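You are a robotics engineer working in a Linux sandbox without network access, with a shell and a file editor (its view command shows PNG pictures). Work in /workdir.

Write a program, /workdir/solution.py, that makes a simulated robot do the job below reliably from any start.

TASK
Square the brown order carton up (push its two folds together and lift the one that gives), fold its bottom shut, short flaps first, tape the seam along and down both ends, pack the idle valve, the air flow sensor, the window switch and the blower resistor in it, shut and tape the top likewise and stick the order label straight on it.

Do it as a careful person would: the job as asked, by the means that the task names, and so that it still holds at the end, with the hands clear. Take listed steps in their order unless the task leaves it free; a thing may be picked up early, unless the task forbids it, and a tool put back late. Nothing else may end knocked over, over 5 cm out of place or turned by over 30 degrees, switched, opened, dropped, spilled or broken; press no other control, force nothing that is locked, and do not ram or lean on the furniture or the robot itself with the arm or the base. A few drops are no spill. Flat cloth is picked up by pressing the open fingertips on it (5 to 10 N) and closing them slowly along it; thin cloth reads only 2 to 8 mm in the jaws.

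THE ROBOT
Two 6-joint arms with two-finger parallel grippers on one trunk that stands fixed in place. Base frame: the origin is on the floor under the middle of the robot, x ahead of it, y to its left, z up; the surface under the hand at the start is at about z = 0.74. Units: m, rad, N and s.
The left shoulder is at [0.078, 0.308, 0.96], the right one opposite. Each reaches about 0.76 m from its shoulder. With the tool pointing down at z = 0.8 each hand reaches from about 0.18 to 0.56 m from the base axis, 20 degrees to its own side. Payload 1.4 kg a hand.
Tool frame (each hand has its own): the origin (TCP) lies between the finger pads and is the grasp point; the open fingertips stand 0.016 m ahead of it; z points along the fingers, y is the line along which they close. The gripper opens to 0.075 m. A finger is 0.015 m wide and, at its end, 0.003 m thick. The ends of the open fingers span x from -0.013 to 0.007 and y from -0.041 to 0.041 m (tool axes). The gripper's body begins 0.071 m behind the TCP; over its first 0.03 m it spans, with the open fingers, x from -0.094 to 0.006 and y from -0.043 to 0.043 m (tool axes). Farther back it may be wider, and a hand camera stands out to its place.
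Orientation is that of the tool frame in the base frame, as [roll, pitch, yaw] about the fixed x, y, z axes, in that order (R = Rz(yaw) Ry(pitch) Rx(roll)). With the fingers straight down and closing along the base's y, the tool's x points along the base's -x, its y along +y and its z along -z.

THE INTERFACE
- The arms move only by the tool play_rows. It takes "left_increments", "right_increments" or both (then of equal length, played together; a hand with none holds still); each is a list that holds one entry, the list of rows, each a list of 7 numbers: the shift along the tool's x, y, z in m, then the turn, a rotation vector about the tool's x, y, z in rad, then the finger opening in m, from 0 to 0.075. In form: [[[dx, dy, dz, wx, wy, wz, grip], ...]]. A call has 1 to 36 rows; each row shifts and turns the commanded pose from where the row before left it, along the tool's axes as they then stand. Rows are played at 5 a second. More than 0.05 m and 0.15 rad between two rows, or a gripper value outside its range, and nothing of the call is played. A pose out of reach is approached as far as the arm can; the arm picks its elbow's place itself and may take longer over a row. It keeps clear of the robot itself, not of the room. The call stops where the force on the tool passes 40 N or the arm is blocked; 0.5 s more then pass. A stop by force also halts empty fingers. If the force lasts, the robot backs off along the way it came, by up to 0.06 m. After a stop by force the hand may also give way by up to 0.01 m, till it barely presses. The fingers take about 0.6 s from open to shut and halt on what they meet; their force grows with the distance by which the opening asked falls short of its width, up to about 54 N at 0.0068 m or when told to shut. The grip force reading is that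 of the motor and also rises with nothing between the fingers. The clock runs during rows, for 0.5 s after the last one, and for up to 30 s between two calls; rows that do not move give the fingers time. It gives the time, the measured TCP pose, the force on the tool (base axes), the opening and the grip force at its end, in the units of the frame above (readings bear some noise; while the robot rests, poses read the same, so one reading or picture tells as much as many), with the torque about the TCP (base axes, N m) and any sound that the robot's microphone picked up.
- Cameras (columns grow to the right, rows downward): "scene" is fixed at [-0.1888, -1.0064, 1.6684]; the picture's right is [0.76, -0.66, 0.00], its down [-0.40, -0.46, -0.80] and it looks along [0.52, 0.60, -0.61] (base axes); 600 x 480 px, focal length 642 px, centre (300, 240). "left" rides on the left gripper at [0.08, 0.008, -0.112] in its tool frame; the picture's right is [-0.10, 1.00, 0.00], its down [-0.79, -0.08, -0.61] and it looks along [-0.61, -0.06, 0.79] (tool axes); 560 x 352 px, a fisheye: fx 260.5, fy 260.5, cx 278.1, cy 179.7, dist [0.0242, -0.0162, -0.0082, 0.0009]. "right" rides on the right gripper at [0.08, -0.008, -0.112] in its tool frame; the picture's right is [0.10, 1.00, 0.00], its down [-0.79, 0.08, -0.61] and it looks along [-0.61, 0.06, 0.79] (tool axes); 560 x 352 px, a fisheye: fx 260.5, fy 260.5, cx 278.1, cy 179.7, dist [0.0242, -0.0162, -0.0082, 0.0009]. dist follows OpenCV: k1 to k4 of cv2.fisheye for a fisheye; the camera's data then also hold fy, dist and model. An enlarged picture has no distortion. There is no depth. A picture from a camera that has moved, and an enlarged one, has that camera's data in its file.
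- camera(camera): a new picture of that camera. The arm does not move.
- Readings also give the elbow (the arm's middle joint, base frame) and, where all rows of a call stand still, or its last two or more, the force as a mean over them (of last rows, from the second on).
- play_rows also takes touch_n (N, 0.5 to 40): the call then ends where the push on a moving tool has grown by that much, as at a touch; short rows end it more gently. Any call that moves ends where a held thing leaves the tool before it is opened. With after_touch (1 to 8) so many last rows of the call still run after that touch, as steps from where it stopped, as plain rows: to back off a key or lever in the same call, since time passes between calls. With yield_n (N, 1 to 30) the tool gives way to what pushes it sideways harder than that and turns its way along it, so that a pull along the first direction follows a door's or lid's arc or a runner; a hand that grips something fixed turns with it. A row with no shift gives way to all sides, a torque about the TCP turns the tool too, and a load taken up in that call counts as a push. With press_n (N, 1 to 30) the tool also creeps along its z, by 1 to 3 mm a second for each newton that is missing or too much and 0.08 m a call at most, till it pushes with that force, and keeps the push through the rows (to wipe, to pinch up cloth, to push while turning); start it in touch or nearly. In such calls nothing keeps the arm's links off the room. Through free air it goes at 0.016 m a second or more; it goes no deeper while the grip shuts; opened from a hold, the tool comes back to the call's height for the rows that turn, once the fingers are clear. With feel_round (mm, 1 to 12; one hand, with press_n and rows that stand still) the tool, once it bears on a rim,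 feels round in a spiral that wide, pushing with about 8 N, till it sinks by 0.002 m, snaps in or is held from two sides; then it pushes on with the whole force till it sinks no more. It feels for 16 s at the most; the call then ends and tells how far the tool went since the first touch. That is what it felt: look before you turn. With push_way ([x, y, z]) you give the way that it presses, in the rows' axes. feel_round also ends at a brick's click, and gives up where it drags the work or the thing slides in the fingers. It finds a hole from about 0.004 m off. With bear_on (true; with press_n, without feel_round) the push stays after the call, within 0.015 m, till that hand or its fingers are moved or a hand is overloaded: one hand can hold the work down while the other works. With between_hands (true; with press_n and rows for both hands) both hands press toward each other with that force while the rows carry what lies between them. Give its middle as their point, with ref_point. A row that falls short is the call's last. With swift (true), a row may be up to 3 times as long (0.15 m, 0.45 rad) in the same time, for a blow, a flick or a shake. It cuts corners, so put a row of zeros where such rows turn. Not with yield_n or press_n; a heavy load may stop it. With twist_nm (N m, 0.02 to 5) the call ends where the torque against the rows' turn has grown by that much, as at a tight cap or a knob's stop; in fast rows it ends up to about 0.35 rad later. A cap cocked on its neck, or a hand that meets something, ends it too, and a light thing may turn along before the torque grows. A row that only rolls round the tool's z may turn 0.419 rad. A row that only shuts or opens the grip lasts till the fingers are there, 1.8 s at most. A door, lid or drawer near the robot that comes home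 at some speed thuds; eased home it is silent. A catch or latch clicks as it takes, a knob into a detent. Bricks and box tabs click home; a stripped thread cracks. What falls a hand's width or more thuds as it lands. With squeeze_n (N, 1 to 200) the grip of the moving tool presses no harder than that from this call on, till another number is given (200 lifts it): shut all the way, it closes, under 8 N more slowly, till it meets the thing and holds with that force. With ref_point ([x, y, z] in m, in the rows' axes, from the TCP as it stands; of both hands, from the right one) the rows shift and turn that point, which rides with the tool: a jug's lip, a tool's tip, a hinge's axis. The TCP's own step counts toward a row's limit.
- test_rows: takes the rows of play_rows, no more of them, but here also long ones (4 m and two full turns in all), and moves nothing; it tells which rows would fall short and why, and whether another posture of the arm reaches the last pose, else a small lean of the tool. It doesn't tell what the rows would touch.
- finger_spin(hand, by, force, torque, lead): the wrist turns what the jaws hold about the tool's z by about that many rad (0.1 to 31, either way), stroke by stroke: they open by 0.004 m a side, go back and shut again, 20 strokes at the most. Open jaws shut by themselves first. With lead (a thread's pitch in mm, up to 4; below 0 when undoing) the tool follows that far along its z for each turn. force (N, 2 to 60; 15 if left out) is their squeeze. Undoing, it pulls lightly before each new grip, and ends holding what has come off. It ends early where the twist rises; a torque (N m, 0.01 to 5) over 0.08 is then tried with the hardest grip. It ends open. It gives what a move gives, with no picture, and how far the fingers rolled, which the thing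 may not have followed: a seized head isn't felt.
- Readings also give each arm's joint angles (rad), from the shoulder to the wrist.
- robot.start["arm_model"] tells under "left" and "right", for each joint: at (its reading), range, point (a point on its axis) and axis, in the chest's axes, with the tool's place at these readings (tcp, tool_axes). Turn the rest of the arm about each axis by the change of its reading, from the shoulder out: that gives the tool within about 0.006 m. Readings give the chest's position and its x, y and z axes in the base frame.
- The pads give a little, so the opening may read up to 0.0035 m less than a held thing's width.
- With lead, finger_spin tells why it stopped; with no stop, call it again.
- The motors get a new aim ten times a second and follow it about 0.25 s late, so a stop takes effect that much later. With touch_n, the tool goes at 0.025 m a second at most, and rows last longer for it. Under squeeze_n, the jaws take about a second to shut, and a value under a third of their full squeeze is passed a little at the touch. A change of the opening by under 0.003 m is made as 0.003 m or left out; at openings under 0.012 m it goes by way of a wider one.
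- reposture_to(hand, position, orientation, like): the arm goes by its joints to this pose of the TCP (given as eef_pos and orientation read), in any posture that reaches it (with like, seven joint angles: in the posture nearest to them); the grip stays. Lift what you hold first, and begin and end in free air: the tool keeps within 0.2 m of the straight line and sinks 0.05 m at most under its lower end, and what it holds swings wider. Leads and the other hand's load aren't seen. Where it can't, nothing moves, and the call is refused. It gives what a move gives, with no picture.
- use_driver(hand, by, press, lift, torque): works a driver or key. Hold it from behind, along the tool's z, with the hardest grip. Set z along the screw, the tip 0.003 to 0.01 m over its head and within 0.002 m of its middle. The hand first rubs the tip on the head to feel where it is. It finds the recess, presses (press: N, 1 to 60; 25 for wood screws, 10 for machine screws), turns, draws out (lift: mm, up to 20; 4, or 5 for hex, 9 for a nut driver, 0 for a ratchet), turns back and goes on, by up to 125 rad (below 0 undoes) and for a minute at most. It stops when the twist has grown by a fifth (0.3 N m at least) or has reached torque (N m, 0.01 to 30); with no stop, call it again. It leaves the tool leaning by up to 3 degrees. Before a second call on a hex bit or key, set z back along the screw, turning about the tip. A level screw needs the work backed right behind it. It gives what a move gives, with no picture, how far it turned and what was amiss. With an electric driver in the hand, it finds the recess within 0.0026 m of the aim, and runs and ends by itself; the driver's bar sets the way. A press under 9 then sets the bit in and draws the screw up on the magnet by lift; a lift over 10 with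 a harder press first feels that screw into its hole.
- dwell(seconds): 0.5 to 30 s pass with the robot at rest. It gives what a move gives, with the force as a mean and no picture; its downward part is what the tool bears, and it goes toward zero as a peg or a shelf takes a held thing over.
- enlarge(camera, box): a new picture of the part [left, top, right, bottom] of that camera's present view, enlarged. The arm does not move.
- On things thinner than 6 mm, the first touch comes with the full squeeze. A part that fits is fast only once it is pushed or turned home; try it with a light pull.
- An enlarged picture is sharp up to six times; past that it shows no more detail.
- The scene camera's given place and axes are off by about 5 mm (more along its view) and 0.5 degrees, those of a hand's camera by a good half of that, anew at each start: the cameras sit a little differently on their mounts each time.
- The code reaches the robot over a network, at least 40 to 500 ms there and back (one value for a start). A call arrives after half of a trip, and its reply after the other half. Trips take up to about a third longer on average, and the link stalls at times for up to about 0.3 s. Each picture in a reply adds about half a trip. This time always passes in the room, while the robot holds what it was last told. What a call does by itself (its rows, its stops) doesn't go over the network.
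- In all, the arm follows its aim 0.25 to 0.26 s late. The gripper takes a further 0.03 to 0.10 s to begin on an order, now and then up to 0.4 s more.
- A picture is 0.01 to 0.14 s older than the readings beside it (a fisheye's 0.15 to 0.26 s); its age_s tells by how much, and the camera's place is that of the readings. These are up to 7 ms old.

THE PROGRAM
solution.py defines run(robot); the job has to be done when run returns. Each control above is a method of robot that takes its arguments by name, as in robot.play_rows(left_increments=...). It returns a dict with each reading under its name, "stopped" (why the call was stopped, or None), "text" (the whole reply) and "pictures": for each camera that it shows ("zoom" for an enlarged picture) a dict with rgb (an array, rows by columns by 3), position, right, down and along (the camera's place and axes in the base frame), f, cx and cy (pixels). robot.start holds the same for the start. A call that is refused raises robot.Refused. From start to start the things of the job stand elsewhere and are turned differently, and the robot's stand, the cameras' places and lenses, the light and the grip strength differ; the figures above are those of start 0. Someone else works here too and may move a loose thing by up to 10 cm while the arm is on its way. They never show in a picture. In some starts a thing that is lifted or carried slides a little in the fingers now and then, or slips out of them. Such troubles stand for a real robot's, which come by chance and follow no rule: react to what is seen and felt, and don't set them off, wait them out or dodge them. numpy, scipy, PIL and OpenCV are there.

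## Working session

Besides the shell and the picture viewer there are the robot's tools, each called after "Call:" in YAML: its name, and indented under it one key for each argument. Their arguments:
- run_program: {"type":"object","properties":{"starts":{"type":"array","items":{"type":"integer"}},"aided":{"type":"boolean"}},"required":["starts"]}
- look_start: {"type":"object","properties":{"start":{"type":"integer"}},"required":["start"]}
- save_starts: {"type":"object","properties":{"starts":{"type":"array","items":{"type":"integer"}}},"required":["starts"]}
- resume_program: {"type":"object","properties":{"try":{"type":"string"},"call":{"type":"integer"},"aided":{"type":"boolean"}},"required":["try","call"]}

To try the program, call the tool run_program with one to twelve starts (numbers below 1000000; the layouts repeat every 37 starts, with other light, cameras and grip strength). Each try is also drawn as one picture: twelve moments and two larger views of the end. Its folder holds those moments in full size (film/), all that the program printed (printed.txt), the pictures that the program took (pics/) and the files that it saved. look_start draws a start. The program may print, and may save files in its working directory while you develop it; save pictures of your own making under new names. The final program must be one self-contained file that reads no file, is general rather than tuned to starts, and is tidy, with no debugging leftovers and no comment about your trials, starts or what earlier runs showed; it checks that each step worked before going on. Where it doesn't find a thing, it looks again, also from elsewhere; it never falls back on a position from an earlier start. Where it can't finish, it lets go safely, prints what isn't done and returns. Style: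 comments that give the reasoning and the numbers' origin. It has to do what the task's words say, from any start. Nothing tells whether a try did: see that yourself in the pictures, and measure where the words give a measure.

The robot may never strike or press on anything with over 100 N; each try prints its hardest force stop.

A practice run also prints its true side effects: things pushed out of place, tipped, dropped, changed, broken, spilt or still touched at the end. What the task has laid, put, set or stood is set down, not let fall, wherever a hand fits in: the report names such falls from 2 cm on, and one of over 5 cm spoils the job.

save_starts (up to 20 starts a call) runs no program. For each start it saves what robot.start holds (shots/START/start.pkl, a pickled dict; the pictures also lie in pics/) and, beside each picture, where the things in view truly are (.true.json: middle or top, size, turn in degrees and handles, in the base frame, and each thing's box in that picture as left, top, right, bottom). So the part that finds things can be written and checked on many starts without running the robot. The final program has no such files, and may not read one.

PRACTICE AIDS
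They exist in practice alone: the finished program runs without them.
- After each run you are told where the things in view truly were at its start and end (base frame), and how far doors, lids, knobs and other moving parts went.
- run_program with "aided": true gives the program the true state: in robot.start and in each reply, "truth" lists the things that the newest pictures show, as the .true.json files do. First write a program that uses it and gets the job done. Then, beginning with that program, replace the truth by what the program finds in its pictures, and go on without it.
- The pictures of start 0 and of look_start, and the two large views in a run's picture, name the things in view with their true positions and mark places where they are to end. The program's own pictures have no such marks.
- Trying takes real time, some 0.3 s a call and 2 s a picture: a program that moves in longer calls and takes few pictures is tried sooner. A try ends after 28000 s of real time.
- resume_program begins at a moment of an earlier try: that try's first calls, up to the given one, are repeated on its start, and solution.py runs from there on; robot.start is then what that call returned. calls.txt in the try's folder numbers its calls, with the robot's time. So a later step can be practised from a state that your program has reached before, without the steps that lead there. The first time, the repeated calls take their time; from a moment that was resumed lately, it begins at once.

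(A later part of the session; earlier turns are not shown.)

```bash
cd /workdir && cat dev/base.py dev/x_gun.py dev/off.py dev/last.sh dev/mont.py
```

```text
import time, pickle
np.set_printoptions(precision=4, suppress=True, linewidth=200)
SIDES = ('left', 'right')
class Rig:
    def __init__(s, robot):
        s.robot = robot; s.r = dict(robot.start); s.n = 0
        s.truth = {}
        s.take(robot.start)
        if 'left_eef_pos' not in s.r: s.take(robot.dwell(seconds=0.5))
        s.cmd = {h: s.meas(h) for h in SIDES}
        s.aim = dict(s.cmd); s.push = {h: np.zeros(3) for h in SIDES}; s.lead = {h: np.zeros(6) for h in SIDES}; s.bias = {h: np.zeros(6) for h in SIDES}
        s.grip = {h: float(np.clip(s.r[h + '_finger_gap'], 0, .075)) for h in SIDES}
    def save(s, name='state.pkl', **extra):
        pickle.dump((s.cmd, s.aim, s.lead, s.bias, s.push, s.grip, extra), open(name, 'wb')); print('SAVED', name, 'after call', s.n - 1)
    def load(s, name):
        s.cmd, s.aim, s.lead, s.bias, s.push, s.grip, extra = pickle.load(open(name, 'rb')); return extra
    def take(s, r):
        s.r.update(r); s.n += 1
        for t in r.get('truth', []): s.truth[t['name'].replace('brown order carton ', '')] = t
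        return r
    def meas(s, h):
        return pose(s.r[h + '_eef_pos'], Rot.from_euler('xyz', s.r[h + '_orientation']).as_matrix())
    def force(s, h): return np.array(s.r[h + '_ft_force'])
    def play(s, paths, grips=None, push=None, **kw):
        """paths: {hand: [T...]} dense"""
        n = max(len(p) for p in paths.values())
        for h, g in (grips or {}).items(): s.grip[h] = g
        for h, p in paths.items():
            m = [margin(h, T) for T in p]
            if min(m) < 0.02: print('   !! margin', h, round(min(m), 3), ik(h, p[int(np.argmin(m))])[:2])
        want = paths; paths = {}
        for h, p in want.items():
            q0 = ik(h, s.aim[h])[0]; paths[h] = []
            f0 = s.push[h]; s.push[h] = np.asarray((push or {}).get(h, f0), float)
            for k, T in enumerate(p):
                q = ik(h, T)[0]
                f = f0 + (s.push[h] - f0) * min(1, (k + 1) / max(1, len(p) - 1))
                ff = torques(h, T, f, np.cross(.016 * T[:3, 2], f)) / STIFF
                s.lead[h] = np.clip(s.lead[h] + (q - q0) / np.radians(0.25), -1, 1); q0 = q
                band = np.radians([.38, max(.3, 1.0 + .9 * np.sin(q[1])), 1.05, .9, .8, .67])
                paths[h].append(fk(h, np.clip(q + band * s.lead[h] + s.bias[h] + ff, LO + [0, 0, .3, .005, .005, .005], HI - .005)))
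            s.aim[h] = p[-1]
        fine = {h: [] for h in paths}; cur = dict(s.cmd)
        for k in range(n):
            tg = {h: p[min(k, len(p) - 1)] for h, p in paths.items()}
            D = {h: inv(cur[h]) @ tg[h] for h in paths}; rv = {h: Rot.from_matrix(D[h][:3, :3]).as_rotvec() for h in paths}
            m = int(1 + max(max(np.linalg.norm(D[h][:3, 3]) / .048, np.linalg.norm(rv[h]) / .145) for h in paths))
            for h in paths: fine[h] += [cur[h] @ pose(D[h][:3, 3] * j / m, Rot.from_rotvec(rv[h] * j / m).as_matrix()) for j in range(1, m + 1)]
            cur = tg
        paths = fine; n = max(len(p) for p in paths.values())
        for i in range(0, n, 36):
            args = {}
            for h, p in paths.items():
                rows = []; cur = s.cmd[h]
                for T in (list(p) + [p[-1]] * (n - len(p)))[i:i + 36]:
                    D = inv(cur) @ T; cur = T
                    rows.append([*map(float, D[:3, 3]), *map(float, Rot.from_matrix(D[:3, :3]).as_rotvec()), float(s.grip[h])])
                args[h + '_increments'] = [rows]; s.cmd[h] = cur
            r = s.take(s.robot.play_rows(**args, **kw))
            if 'out of reach' in r['text']: r['stopped'] = r['stopped'] or [l for l in r['text'].split('\n') if 'out of reach' in l][0]
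            for l in r['text'].split('\n'):
                if not l.startswith(('clock', 'left_', 'right_', 'chest', 'left joints', 'right joints')): print('   >>', l)
            if r['stopped']:
                print('STOPPED', r['stopped'])
                for h in paths: s.aim[h] = s.cmd[h] = s.meas(h); s.lead[h] *= 0
                return r['stopped']
    def go(s, left=None, right=None, step=0.025, turn=0.09, grips=None, hold=0, **kw):
        way = {h: (w if isinstance(w, list) else [w]) for h, w in (('left', left), ('right', right)) if w is not None}
        m = max(len(w) for w in way.values())
        paths = {h: [] for h in way}; cur = {h: s.aim[h] for h in way}
        for k in range(m):
            tg = {h: w[min(k, len(w) - 1)] for h, w in way.items()}
            rv = {h: Rot.from_matrix(cur[h][:3, :3].T @ tg[h][:3, :3]).as_rotvec() for h in way}
            n = int(np.ceil(max(max(np.linalg.norm(tg[h][:3, 3] - cur[h][:3, 3]) / step, np.linalg.norm(rv[h]) / turn, 1e-9) for h in way)))
            for h in way:
                for i in range(1, n + 1):
                    t = i / n
                    paths[h].append(pose(cur[h][:3, 3] * (1 - t) + tg[h][:3, 3] * t, cur[h][:3, :3] @ Rot.from_rotvec(rv[h] * t).as_matrix()))
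            cur = tg
        for h in way: paths[h] += [paths[h][-1]] * hold
        return s.play(paths, grips, **kw)
    def setgrip(s, h, g, n=3, **kw):
        return s.play({h: [s.aim[h]] * n}, {h: g}, **kw)
    def rep(s, h, tag=''):
        m = s.meas(h); c = s.aim[h]
        print(tag, h, 't=%.1f' % s.r['clock'], 'cmd', c[:3, 3], 'err mm', ((m[:3, 3] - c[:3, 3]) * 1000).round(1), 'deg', np.degrees(Rot.from_matrix(m[:3, :3] @ c[:3, :3].T).as_rotvec()).round(1), 'F', s.force(h), 'gap', s.r[h + '_finger_gap'], s.r[h + '_finger_force'])
    def cam(s, c):
        return s.take(s.robot.camera(camera=c))['pictures'][c]
    def zoom(s, c, box):
        return s.take(s.robot.enlarge(camera=c, box=[int(b) for b in box]))['pictures']['zoom']
DOWN = frame_zx(-Z, -X)
def angles(g, cam='scene'):
    g.truth = {}
    g.cam(cam)
    short = lambda k: ''.join(w[0] for w in k.split())
    c = g.truth.get('brown order carton', {})
    print('   t=%.1f' % g.r['clock'], ' '.join('%s=%.0f' % (short(k), t['now']) for k, t in sorted(g.truth.items(), key=lambda x: x[0].split()[::-1]) if 'now' in t), c.get('centre'), c.get('yaw'), c.get('tilt'))
def proj(p, P):
    d = np.asarray(P) - p['position']; z = d @ p['along']
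    return np.array([d @ p['right'] / z * p['f'] + p['cx'], d @ p['down'] / z * p['f'] + p['cy']])
def zoomat(g, P, w=150):
    if not hasattr(g, 'sc'): g.sc = g.cam('scene')
    c = proj(g.sc, P); c = np.clip(c, [w / 2, w * .4], [600 - w / 2, 480 - w * .4])
    return g.zoom('scene', [c[0] - w / 2, c[1] - w * .4, c[0] + w / 2, c[1] + w * .4])
def tip(p, R):
    return pose(np.asarray(p, float) - 0.016 * R[:, 2], R)
_TRY = np.random.default_rng(0).normal(size=(400, 3)); _TRY *= (np.linspace(0, 1, 400) ** .6 / np.linalg.norm(_TRY, axis=1))[:, None]
def best(h, p, R, off=(0, 0, .016), need=.12):
    for w in _TRY:
        Q = Rot.from_rotvec(w).as_matrix() @ R; T = pose(p - Q @ np.array(off), Q)
        if margin(h, T) > need: return T
    raise Exception('unreachable')
def fproj(p, P):
    d = np.asarray(P) - p['position']; x, y, z = d @ p['right'], d @ p['down'], d @ p['along']
    if p.get('model') != 'fisheye': return np.stack([x / z * p['f'] + p['cx'], y / z * p['f'] + p['cy']], -1)
    r = np.hypot(x, y) + 1e-12; t = np.arctan2(r, z); k = p['dist']
    t = t * (1 + k[0] * t**2 + k[1] * t**4 + k[2] * t**6 + k[3] * t**8)
    return np.stack([x / r * t * p['f'] + p['cx'], y / r * t * p['fy'] + p['cy']], -1)
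def hzoom(g, h, P, w=150):
    c = fproj(g.cam(h), P); c = np.clip(c, [w / 2, w * .4], [560 - w / 2, 352 - w * .4])
    return g.zoom(h, [c[0] - w / 2, c[1] - w * .4, c[0] + w / 2, c[1] + w * .4])
ROLLER=np.array([.141,-.050,0])
def gun_pose(roller,t,alpha):
    a=np.radians(alpha); n=-Z*np.cos(a)-t*np.sin(a); R=frame_zx(np.cross(Z,t),n)
    return pose(roller-R@ROLLER,R)
def grasp_T(beta,x=-.05,z=-.003):
    b=np.radians(beta); return pose([x,-.0175,z],frame_zy([np.cos(b),0,-np.sin(b)],Y))
import sys,pickle,json,cv2,glob
sys.path.insert(0,'/workdir/dev')
from mont import mont
for _m in ('kin','base'): exec(open('/workdir/dev/%s.py'%_m).read())
def loadpic(f):
    p=json.load(open(f[:-3]+'json'));p['rgb']=cv2.imread(f)[...,::-1].copy()
    for k in ('position','right','down','along'): p[k]=np.array(p[k])
    return p
def rect(p,T,xr,yr,r,grid=.02):
    B,A=np.meshgrid(np.arange(yr[1],yr[0],-r),np.arange(*xr,r),indexing='ij')
    uv=fproj(p,at(T,np.stack([A,B,A*0],-1))).astype('f')
    o=cv2.remap(p['rgb'][...,::-1].copy(),uv[...,0],uv[...,1],cv2.INTER_CUBIC)
    if grid:
        for a in np.arange(*yr,grid):
            y=int((yr[1]-a)/r);cv2.line(o,(0,y),(o.shape[1],y),(0,255,255),1);cv2.putText(o,'%d'%round(a*100),(0,y-2),0,.4,(255,255,255))
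        for a in np.arange(*xr,grid):
            y=int((a-xr[0])/r);cv2.line(o,(y,0),(y,o.shape[0]),(0,255,255),1);cv2.putText(o,'%d'%round(a*100),(y+2,o.shape[0]-4),0,.4,(255,255,255))
    return o
#!/bin/bash
# last.sh [pattern] [cols] [scale] [tailN] : montage of the newest run's pictures
cd /workdir; d=${D:-$(ls -d runs/* | sort -V | tail -1)}; python3 dev/mont.py ${O:-tmp/a.png} ${2:-3} ${3:-1} $(ls $d/pics/*.png | sort -V | grep -v /000_ | grep -E "${1:-.}" | tail -${4:-12}); echo $d
import cv2,sys,numpy as np
def mont(files,cols,out,scale=1.0,labels=None):
    ims=[cv2.imread(f) if isinstance(f,str) else f for f in files]
    ims=[cv2.resize(i,None,fx=scale,fy=scale,interpolation=cv2.INTER_AREA if scale<1 else cv2.INTER_CUBIC) for i in ims]
    h=max(i.shape[0] for i in ims);w=max(i.shape[1] for i in ims)
    rows=(len(ims)+cols-1)//cols
    M=np.zeros((rows*h,cols*w,3),np.uint8)
    for k,i in enumerate(ims):
        r,c=divmod(k,cols);M[r*h:r*h+i.shape[0],c*w:c*w+i.shape[1]]=i
        if labels: cv2.putText(M,str(labels[k]),(c*w+4,r*h+18),0,0.6,(0,255,255),2)
    cv2.imwrite(out,M)
if __name__=='__main__':
    import os
    mont(sys.argv[4:],int(sys.argv[2]),sys.argv[1],float(sys.argv[3]),[os.path.basename(f)[:-4] for f in sys.argv[4:]])
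```

View /workdir/start0/pics/000_scene.png

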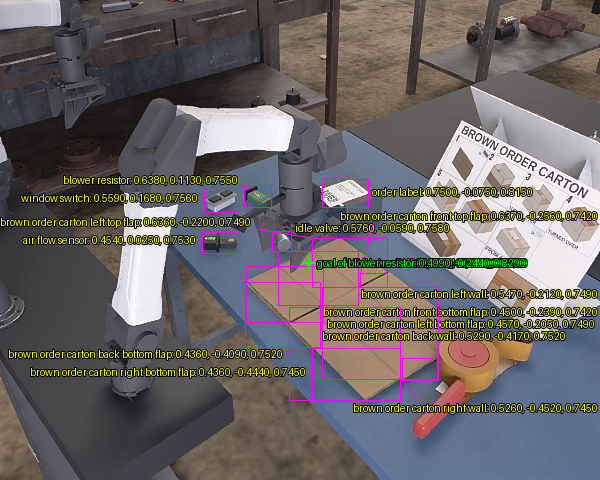

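```bash
cd /workdir && ls shots/12 shots/12/* runs/017_start12 runs/017_start12/film runs/019_start12 && cat runs/017_start12/calls.txt | tail -20 && cat shots/12/pics/*scene.true.json | head -150; cat solution.py | tail -60
```

```text
shots/12/start.pkl

runs/017_start12:
calls.txt
film
film.png
pics
printed.txt
solution.py
state.pkl

runs/017_start12/film:
00_26s.png
01_26s.png
02_29s.png
03_36s.png
04_38s.png
05_68s.png
06_68s.png
07_72s.png
08_74s.png
09_77s.png
10_80s.png
11_80s.png

runs/019_start12:
calls.txt
film
film.png
pics
printed.txt
solution.py
state.pkl

shots/12:
pics
start.pkl

shots/12/pics:
000_left.json
000_left.png
000_left.true.json
000_right.json
000_right.png
000_right.true.json
000_scene.json
000_scene.png
000_scene.true.json
23 29.1 s camera
24 32.5 s play_rows
25 32.6 s camera
26 36.2 s play_rows
27 36.4 s camera
28 37.6 s play_rows
29 37.7 s camera
30 68.3 s dwell
31 68.4 s camera
32 70.0 s play_rows
33 72.0 s play_rows
34 72.1 s camera
35 73.7 s play_rows
36 73.8 s camera
37 75.5 s play_rows
38 75.5 s camera
39 77.2 s play_rows
40 77.2 s camera
41 79.8 s play_rows
42 79.9 s camera
{"time_s": 0.0, "things": [{"name": "idle valve", "centre": [0.483, 0.214, 0.759], "size": [0.07, 0.049, 0.036], "yaw": 80.0, "tilt": 0, "foot_top_z": [0.741, 0.777], "box": [295, 189, 318, 221]}, {"name": "brown order carton inside", "top": [0.418, 0.004, 0.829], "size": [0.228, 0.158], "yaw": -80.0}, {"name": "air flow sensor", "centre": [0.234, 0.353, 0.754], "size": [0.078, 0.05, 0.026], "yaw": 81.0, "tilt": 0, "foot_top_z": [0.741, 0.767], "box": [191, 170, 211, 181]}, {"name": "window switch", "centre": [0.346, 0.389, 0.756], "size": [0.078, 0.04, 0.031], "yaw": 45.0, "tilt": 0, "foot_top_z": [0.741, 0.772], "box": [231, 151, 266, 175]}, {"name": "blower resistor",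 "centre": [0.275, 0.27, 0.756], "size": [0.07, 0.044, 0.03], "yaw": 174.0, "tilt": 0, "foot_top_z": [0.741, 0.771], "box": [200, 181, 231, 203]}, {"name": "order label", "centre": [0.566, 0.279, 0.816], "size": [0.076, 0.114, 0.0], "yaw": -80.0, "tilt": 0, "foot_top_z": [0.815, 0.817], "box": [315, 155, 373, 178]}, {"name": "brown order carton front bottom flap", "centre": [0.37, -0.005, 0.743], "handles": [[0.328, 0.027, 0.743]], "moves": "turns", "axis": [-0.18, 0.98, 0.0], "pivot": [0.412, 0.003, 0.743], "now": 0.0, "shut_open": [90.0, 0.0], "box": [219, 243, 272, 300]}, {"name": "brown order carton left bottom flap", "centre": [0.367, 0.03, 0.749], "handles": [[0.338, -0.003, 0.75]], "moves": "turns", "axis": [0.18, -0.98, 0.03], "pivot": [0.41, 0.038, 0.749], "now": 0.0, "shut_open": [90.0, 0.0], "box": [221, 237, 274, 298]}, {"name": "brown order carton back bottom flap", "centre": [0.4, -0.172, 0.752], "handles": [[0.372, -0.217, 0.752]], "moves": "turns", "axis": [0.18, -0.98, 0.0], "pivot": [0.442, -0.164, 0.752], "now": 0.0, "shut_open": [90.0, 0.0], "box": [225, 294, 294, 417]}, {"name": "brown order carton left wall", "centre": [0.456, 0.046, 0.749], "moves": "turns", "axis": [-0.98, -0.18, 0.0], "pivot": [0.471, -0.037, 0.751], "now": 2.0, "shut_open": [90.0, 0.0], "box": [263, 230, 325, 292]}, {"name": "brown order carton right bottom flap", "centre": [0.41, -0.206, 0.746], "handles": [[0.371, -0.185, 0.745]], "moves": "turns", "axis": [-0.18, 0.98, -0.03], "pivot": [0.452, -0.198, 0.746], "now": -0.0, "shut_open": [90.0, 0.0], "box": [238, 408, 294, 418]}, {"name": "brown order carton back wall", "centre": [0.492, -0.155, 0.752], "moves": "turns", "axis": [-0.98, -0.18, 0.0], "pivot": [0.513, -0.274, 0.75], "now": 178.0, "shut_open": [90.0, 0.0], "box": [272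, 285, 362, 410]}, {"name": "brown order carton right wall", "centre": [0.498, -0.19, 0.746], "moves": "turns", "axis": [-0.98, -0.18, 0.0], "pivot": [0.483, -0.106, 0.744], "now": 2.0, "shut_open": [90.0, 0.0], "box": [296, 400, 359, 411]}, {"name": "brown order carton left top flap", "centre": [0.544, 0.062, 0.749], "handles": [[0.578, 0.068, 0.749]], "moves": "turns", "axis": [-0.18, 0.98, -0.03], "pivot": [0.502, 0.055, 0.749], "now": 0.0, "shut_open": [90.0, 0.0], "box": [308, 227, 370, 285]}, {"name": "brown order carton front top flap", "centre": [0.554, 0.028, 0.743], "handles": [[0.589, 0.034, 0.743]], "moves": "turns", "axis": [0.18, -0.98, 0.0], "pivot": [0.512, 0.021, 0.743], "now": 0.0, "shut_open": [90.0, 0.0], "box": [327, 228, 371, 287]}, {"name": "label feeder", "centre": [0.592, 0.284, 0.778], "size": [0.12, 0.118, 0.075], "yaw": -80.0, "tilt": 0, "foot_top_z": [0.741, 0.816], "box": [324, 150, 388, 210]}]}        m = s.meas(h); c = s.aim[h]
        print(tag, h, 't=%.1f' % s.r['clock'], 'cmd', c[:3, 3], 'err mm', ((m[:3, 3] - c[:3, 3]) * 1000).round(1), 'deg', np.degrees(Rot.from_matrix(m[:3, :3] @ c[:3, :3].T).as_rotvec()).round(1), 'F', s.force(h), 'gap', s.r[h + '_finger_gap'], s.r[h + '_finger_force'])
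    def cam(s, c):
        return s.take(s.robot.camera(camera=c))['pictures'][c]
    def zoom(s, c, box):
        return s.take(s.robot.enlarge(camera=c, box=[int(b) for b in box]))['pictures']['zoom']
DOWN = frame_zx(-Z, -X)
def angles(g, cam='scene'):
    g.truth = {}
    g.cam(cam)
    short = lambda k: ''.join(w[0] for w in k.split())
    c = g.truth.get('brown order carton', {})
    print('   t=%.1f' % g.r['clock'], ' '.join('%s=%.0f' % (short(k), t['now']) for k, t in sorted(g.truth.items(), key=lambda x: x[0].split()[::-1]) if 'now' in t), c.get('centre'), c.get('yaw'), c.get('tilt'))
def proj(p, P):
    d = np.asarray(P) - p['position']; z = d @ p['along']
    return np.array([d @ p['right'] / z * p['f'] + p['cx'], d @ p['down'] / z * p['f'] + p['cy']])
def zoomat(g, P, w=150):
    if not hasattr(g, 'sc'): g.sc = g.cam('scene')
    c = proj(g.sc, P); c = np.clip(c, [w / 2, w * .4], [600 - w / 2, 480 - w * .4])
    return g.zoom('scene', [c[0] - w / 2, c[1] - w * .4, c[0] + w / 2, c[1] + w * .4])
def tip(p, R):
    return pose(np.asarray(p, float) - 0.016 * R[:, 2], R)
_TRY = np.random.default_rng(0).normal(size=(400, 3)); _TRY *= (np.linspace(0, 1, 400) ** .6 / np.linalg.norm(_TRY, axis=1))[:, None]
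def best(h, p, R, off=(0, 0, .016), need=.12):
    for w in _TRY:
        Q = Rot.from_rotvec(w).as_matrix() @ R; T = pose(p - Q @ np.array(off), Q)
        if margin(h, T) > need: return T
    raise Exception('unreachable')
def fproj(p, P):
    d = np.asarray(P) - p['position']; x, y, z = d @ p['right'], d @ p['down'], d @ p['along']
    if p.get('model') != 'fisheye': return np.stack([x / z * p['f'] + p['cx'], y / z * p['f'] + p['cy']], -1)
    r = np.hypot(x, y) + 1e-12; t = np.arctan2(r, z); k = p['dist']
    t = t * (1 + k[0] * t**2 + k[1] * t**4 + k[2] * t**6 + k[3] * t**8)
    return np.stack([x / r * t * p['f'] + p['cx'], y / r * t * p['fy'] + p['cy']], -1)
def hzoom(g, h, P, w=150):
    c = fproj(g.cam(h), P); c = np.clip(c, [w / 2, w * .4], [560 - w / 2, 352 - w * .4])
    return g.zoom(h, [c[0] - w / 2, c[1] - w * .4, c[0] + w / 2, c[1] + w * .4])

ROLLER=np.array([.141,-.050,0])
def gun_pose(roller,t,alpha):
    a=np.radians(alpha); n=-Z*np.cos(a)-t*np.sin(a); R=frame_zx(np.cross(Z,t),n)
    return pose(roller-R@ROLLER,R)
def grasp_T(beta,x=-.05,z=-.003):
    b=np.radians(beta); return pose([x,-.0175,z],frame_zy([np.cos(b),0,-np.sin(b)],Y))

def run(robot):
    g=Rig(robot)
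    G=pose([0.554,-0.42,0.77],rot(Z,20)); H=grasp_T(40); T=G@H
    g.go(right=[pose([0,0,.1])@T],left=best('left',np.array([.42,.09,.85]),frame_zy([1,-1,-2.5],X+Y)),grips={'right':.05})
    g.go(right=T,left=pose([0,0,-.1])@g.aim['left'],step=.01);g.rep('right');g.cam('right')
    g.setgrip('right',0,6);g.rep('right')
    g.go(right=pose([0,0,.12])@T,left=g.aim['left'],push={'left':-10*Z},step=.01,hold=3);g.rep('right');g.cam('right');print(g.truth['red tape gun'],g.r['right_wrist_torque'])
    t=rot(Z,-130)@X
    g.go(right=gun_pose(np.array([.55,-.08,.83]),t,35)@H,hold=3);g.rep('right');g.cam('right');print(g.truth['red tape gun'],g.r['right_wrist_torque'])
    g.cam('scene');g.cam('left');zoomat(g,[.5,-.1,.88],250)
    g.save()
import os as _os, sys as _sys, threading as _th
def _kill():
    print('WATCHDOG'); _sys.stdout.flush(); _os._exit(3)
_t = _th.Timer(float(globals().get('LIMIT', 900)), _kill); _t.daemon = True; _t.start()
```

View /workdir/runs/019_start12/film.png

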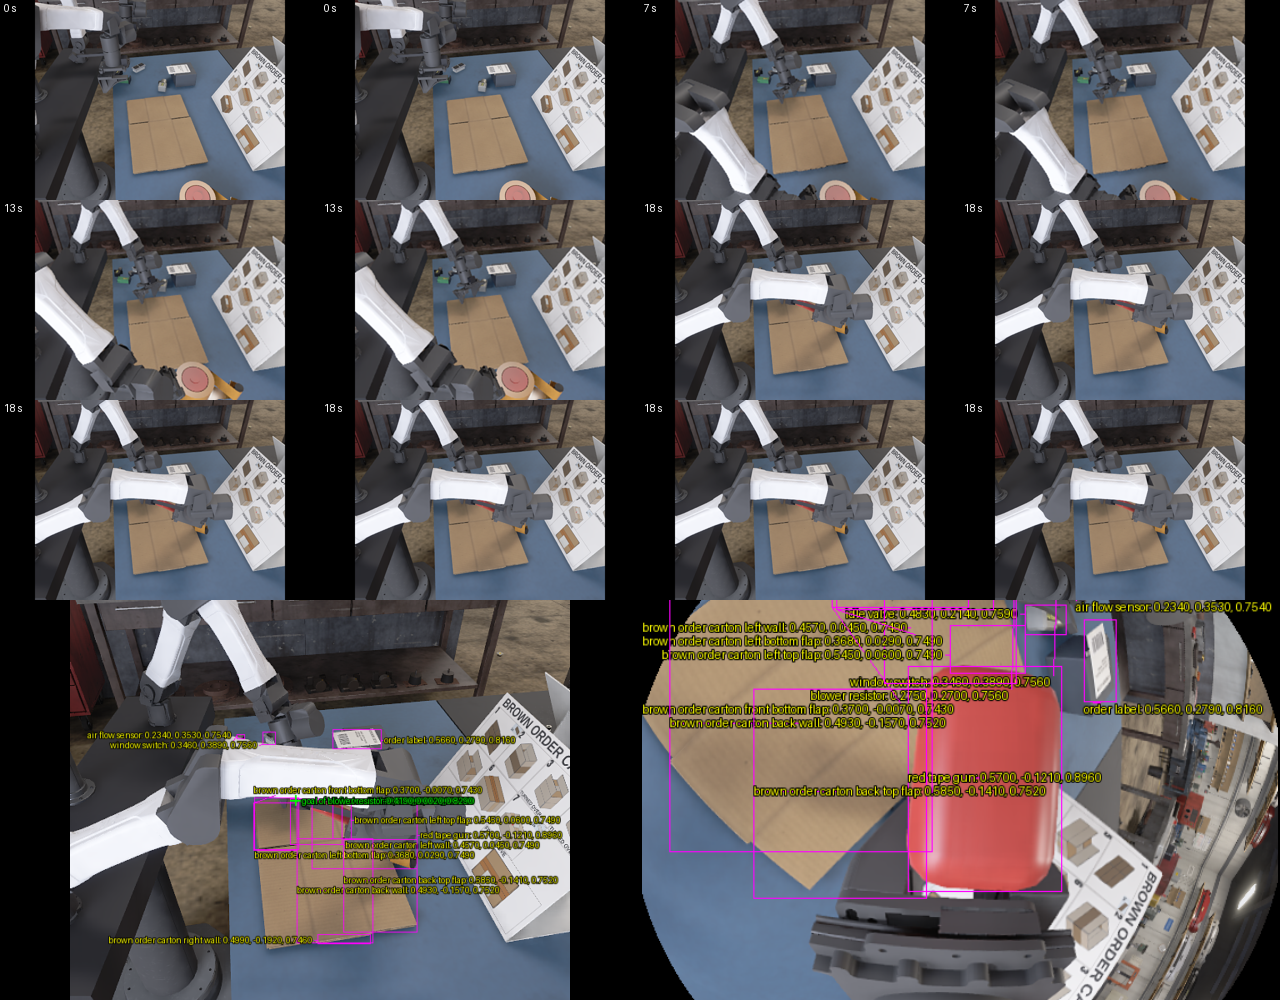

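View /workdir/runs/017_start12/film.png

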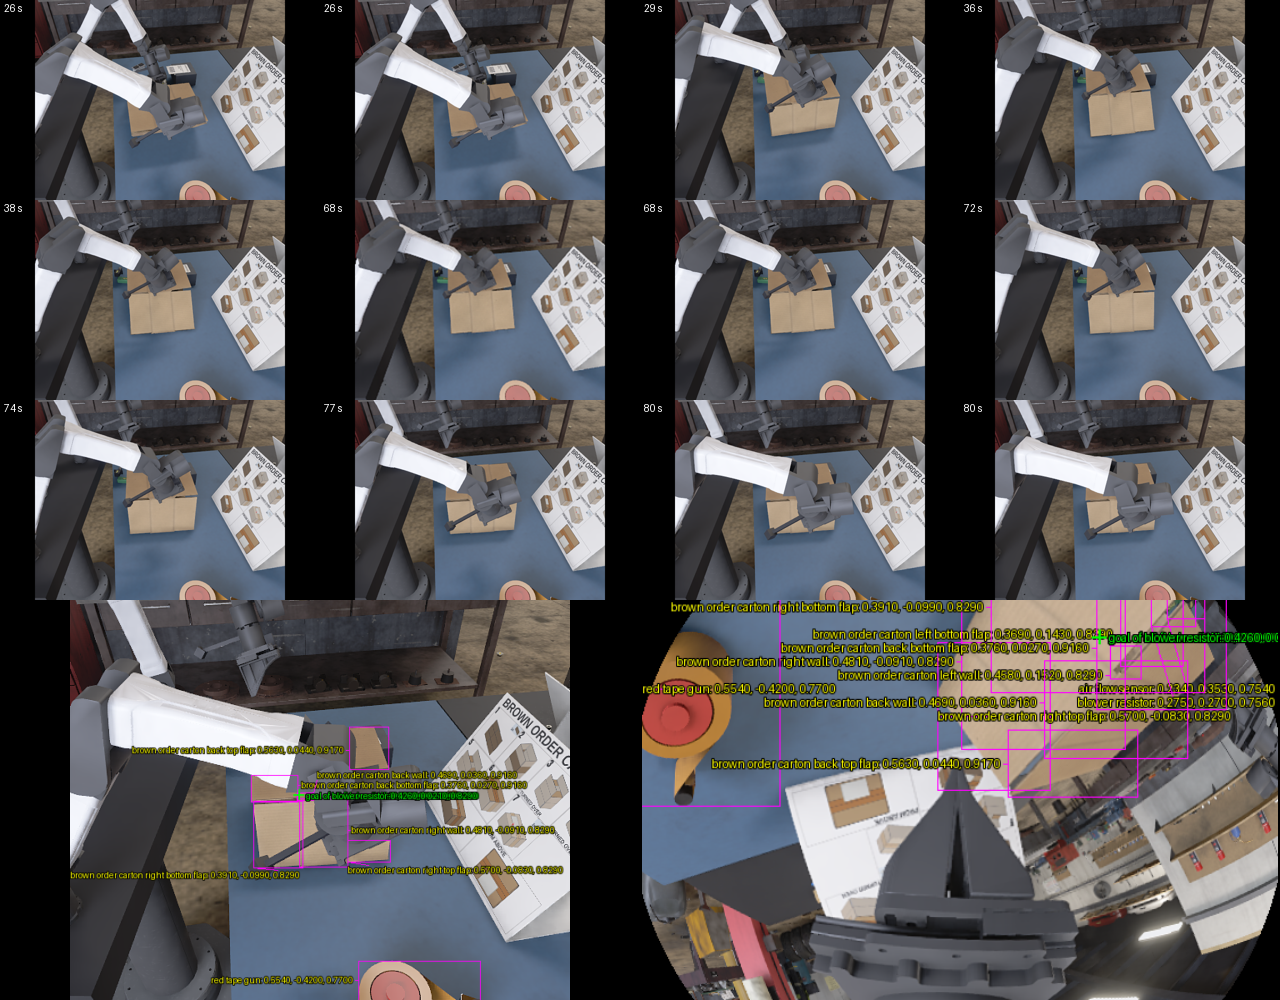

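```bash
cd /workdir && ls tmp runs/018_start12/pics runs/019_start12/pics runs/00[3-7]*/pics | head -120; cat runs/019_start12/printed.txt | tail -20; cat runs/019_start12/calls.txt
```

```text
runs/003_start0/pics:
000_left.json
000_left.png
000_right.json
000_right.png
000_scene.json
000_scene.png
001_zoom.json
001_zoom.png
002_zoom.json
002_zoom.png
003_zoom.json
003_zoom.png
004_zoom.json
004_zoom.png
005_zoom.json
005_zoom.png
006_zoom.json
006_zoom.png
007_zoom.json
007_zoom.png
008_zoom.json
008_zoom.png
009_zoom.json
009_zoom.png
010_zoom.json
010_zoom.png
011_zoom.json
011_zoom.png

runs/004_start2/pics:
000_left.json
000_left.png
000_right.json
000_right.png
000_scene.json
000_scene.png
007_right.json
007_right.png
009_right.json
009_right.png
011_right.json
011_right.png
014_right.json
014_right.png

runs/005_start12/pics:
000_left.json
000_left.png
000_right.json
000_right.png
000_scene.json
000_scene.png
025_zoom.json
025_zoom.png
027_zoom.json
027_zoom.png
030_zoom.json
030_zoom.png
031_right.json
031_right.png

runs/006_start12/pics:
000_left.json
000_left.png
000_right.json
000_right.png
000_scene.json
000_scene.png
003_scene.json
003_scene.png
005_scene.json
005_scene.png
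007_scene.json
007_scene.png
009_scene.json
009_scene.png
011_scene.json
011_scene.png
013_scene.json
013_scene.png
015_scene.json
015_scene.png
017_scene.json
017_scene.png

runs/007_start12/pics:
000_left.json
000_left.png
000_right.json
000_right.png
000_scene.json
000_scene.png
004_scene.json
004_scene.png
006_scene.json
006_scene.png
007_scene.json
007_scene.png
008_zoom.json
008_zoom.png
010_scene.json
010_scene.png
012_scene.json
012_scene.png
014_scene.json
014_scene.png
016_scene.json
016_scene.png
018_scene.json
018_scene.png
020_scene.json
020_scene.png

runs/018_start12/pics:
000_left.json
000_left.png
000_right.json
000_right.png
000_scene.json
 right t=7.2 cmd [ 0.513  -0.4535  0.767 ] err mm [-4.8 -0.1 -6.2] deg [ 0.4  1.1 -0.3] F [0.6 0.2 2.1] gap 0.0499 0.1
 right t=9.4 cmd [ 0.513  -0.4535  0.767 ] err mm [-3.4 -1.  -5.3] deg [ 0.1  0.6 -0.3] F [0.7 0.2 2.8] gap 0.0218 58.4
 right t=13.0 cmd [ 0.513  -0.4535  0.887 ] err mm [-20.3   7.2 -28.8] deg [ 2.   5.5 -0.3] F [-0.3  1.6 -6.3] gap 0.0218 58.0
{'name': 'red tape gun', 'centre': [0.535, -0.412, 0.862], 'size': [0.307, 0.125, 0.058], 'yaw': 20.0, 'tilt': 5, 'foot_top_z': [0.819, 0.905], 'handles': [[0.453, -0.46, 0.867]]} [-0.11, 0.18, 0.02]
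   !! margin right -0.437 (array([0.0484, 1.1984, 0.2402, 1.9727, 0.8618, 0.3934]), np.float64(-0.026797813666019632))
 right t=17.9 cmd [ 0.4944 -0.1416  1.0051] err mm [ 34.8  -5.5 -82.3] deg [ -3.5 -16.9   0.7] F [-6.9 -0.9 -3.2] gap 0.0218 58.1
{'name': 'red tape gun', 'centre': [0.57, -0.121, 0.896], 'size': [0.307, 0.125, 0.058], 'yaw': 32.0, 'tilt': 73, 'foot_top_z': [0.74, 1.052], 'handles': [[0.507, -0.168, 0.949]]} [-0.3, 0.1, 0.03]
SAVED state.pkl after call 12
1 4.6 s play_rows
2 7.2 s play_rows
3 7.2 s camera
4 9.4 s play_rows
5 13.0 s play_rows
6 13.1 s camera
7 17.9 s play_rows
8 18.0 s camera
9 18.1 s camera
10 18.2 s camera
11 18.3 s camera
12 18.4 s enlarge
```

```bash
cd /workdir && ls runs/018_start12/pics tmp; D=runs/018_start12 dev/last.sh . 2 1 8; D=runs/003_start0 O=tmp/b.png dev/last.sh . 3 .8 12
```

```text
runs/018_start12/pics:
000_left.json
000_left.png
000_right.json
000_right.png
000_scene.json
000_scene.png

tmp:
a.png
b.png
runs/018_start12
runs/003_start0Traceback (most recent call last):
  File "/workdir/dev/mont.py", line 14, in <module>
    mont(sys.argv[4:],int(sys.argv[2]),sys.argv[1],float(sys.argv[3]),[os.path.basename(f)[:-4] for f in sys.argv[4:]])
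    ~~~~^^^^^^^^^^^^^^^^^^^^^^^^^^^^^^^^^^^^^^^^^^^^^^^^^^^^^^^^^^^^^^^^^^^^^^^^^^^^^^^^^^^^^^^^^^^^^^^^^^^^^^^^^^^^^^^
  File "/workdir/dev/mont.py", line 5, in mont
    h=max(i.shape[0] for i in ims);w=max(i.shape[1] for i in ims)
ValueError: max() iterable argument is empty
```

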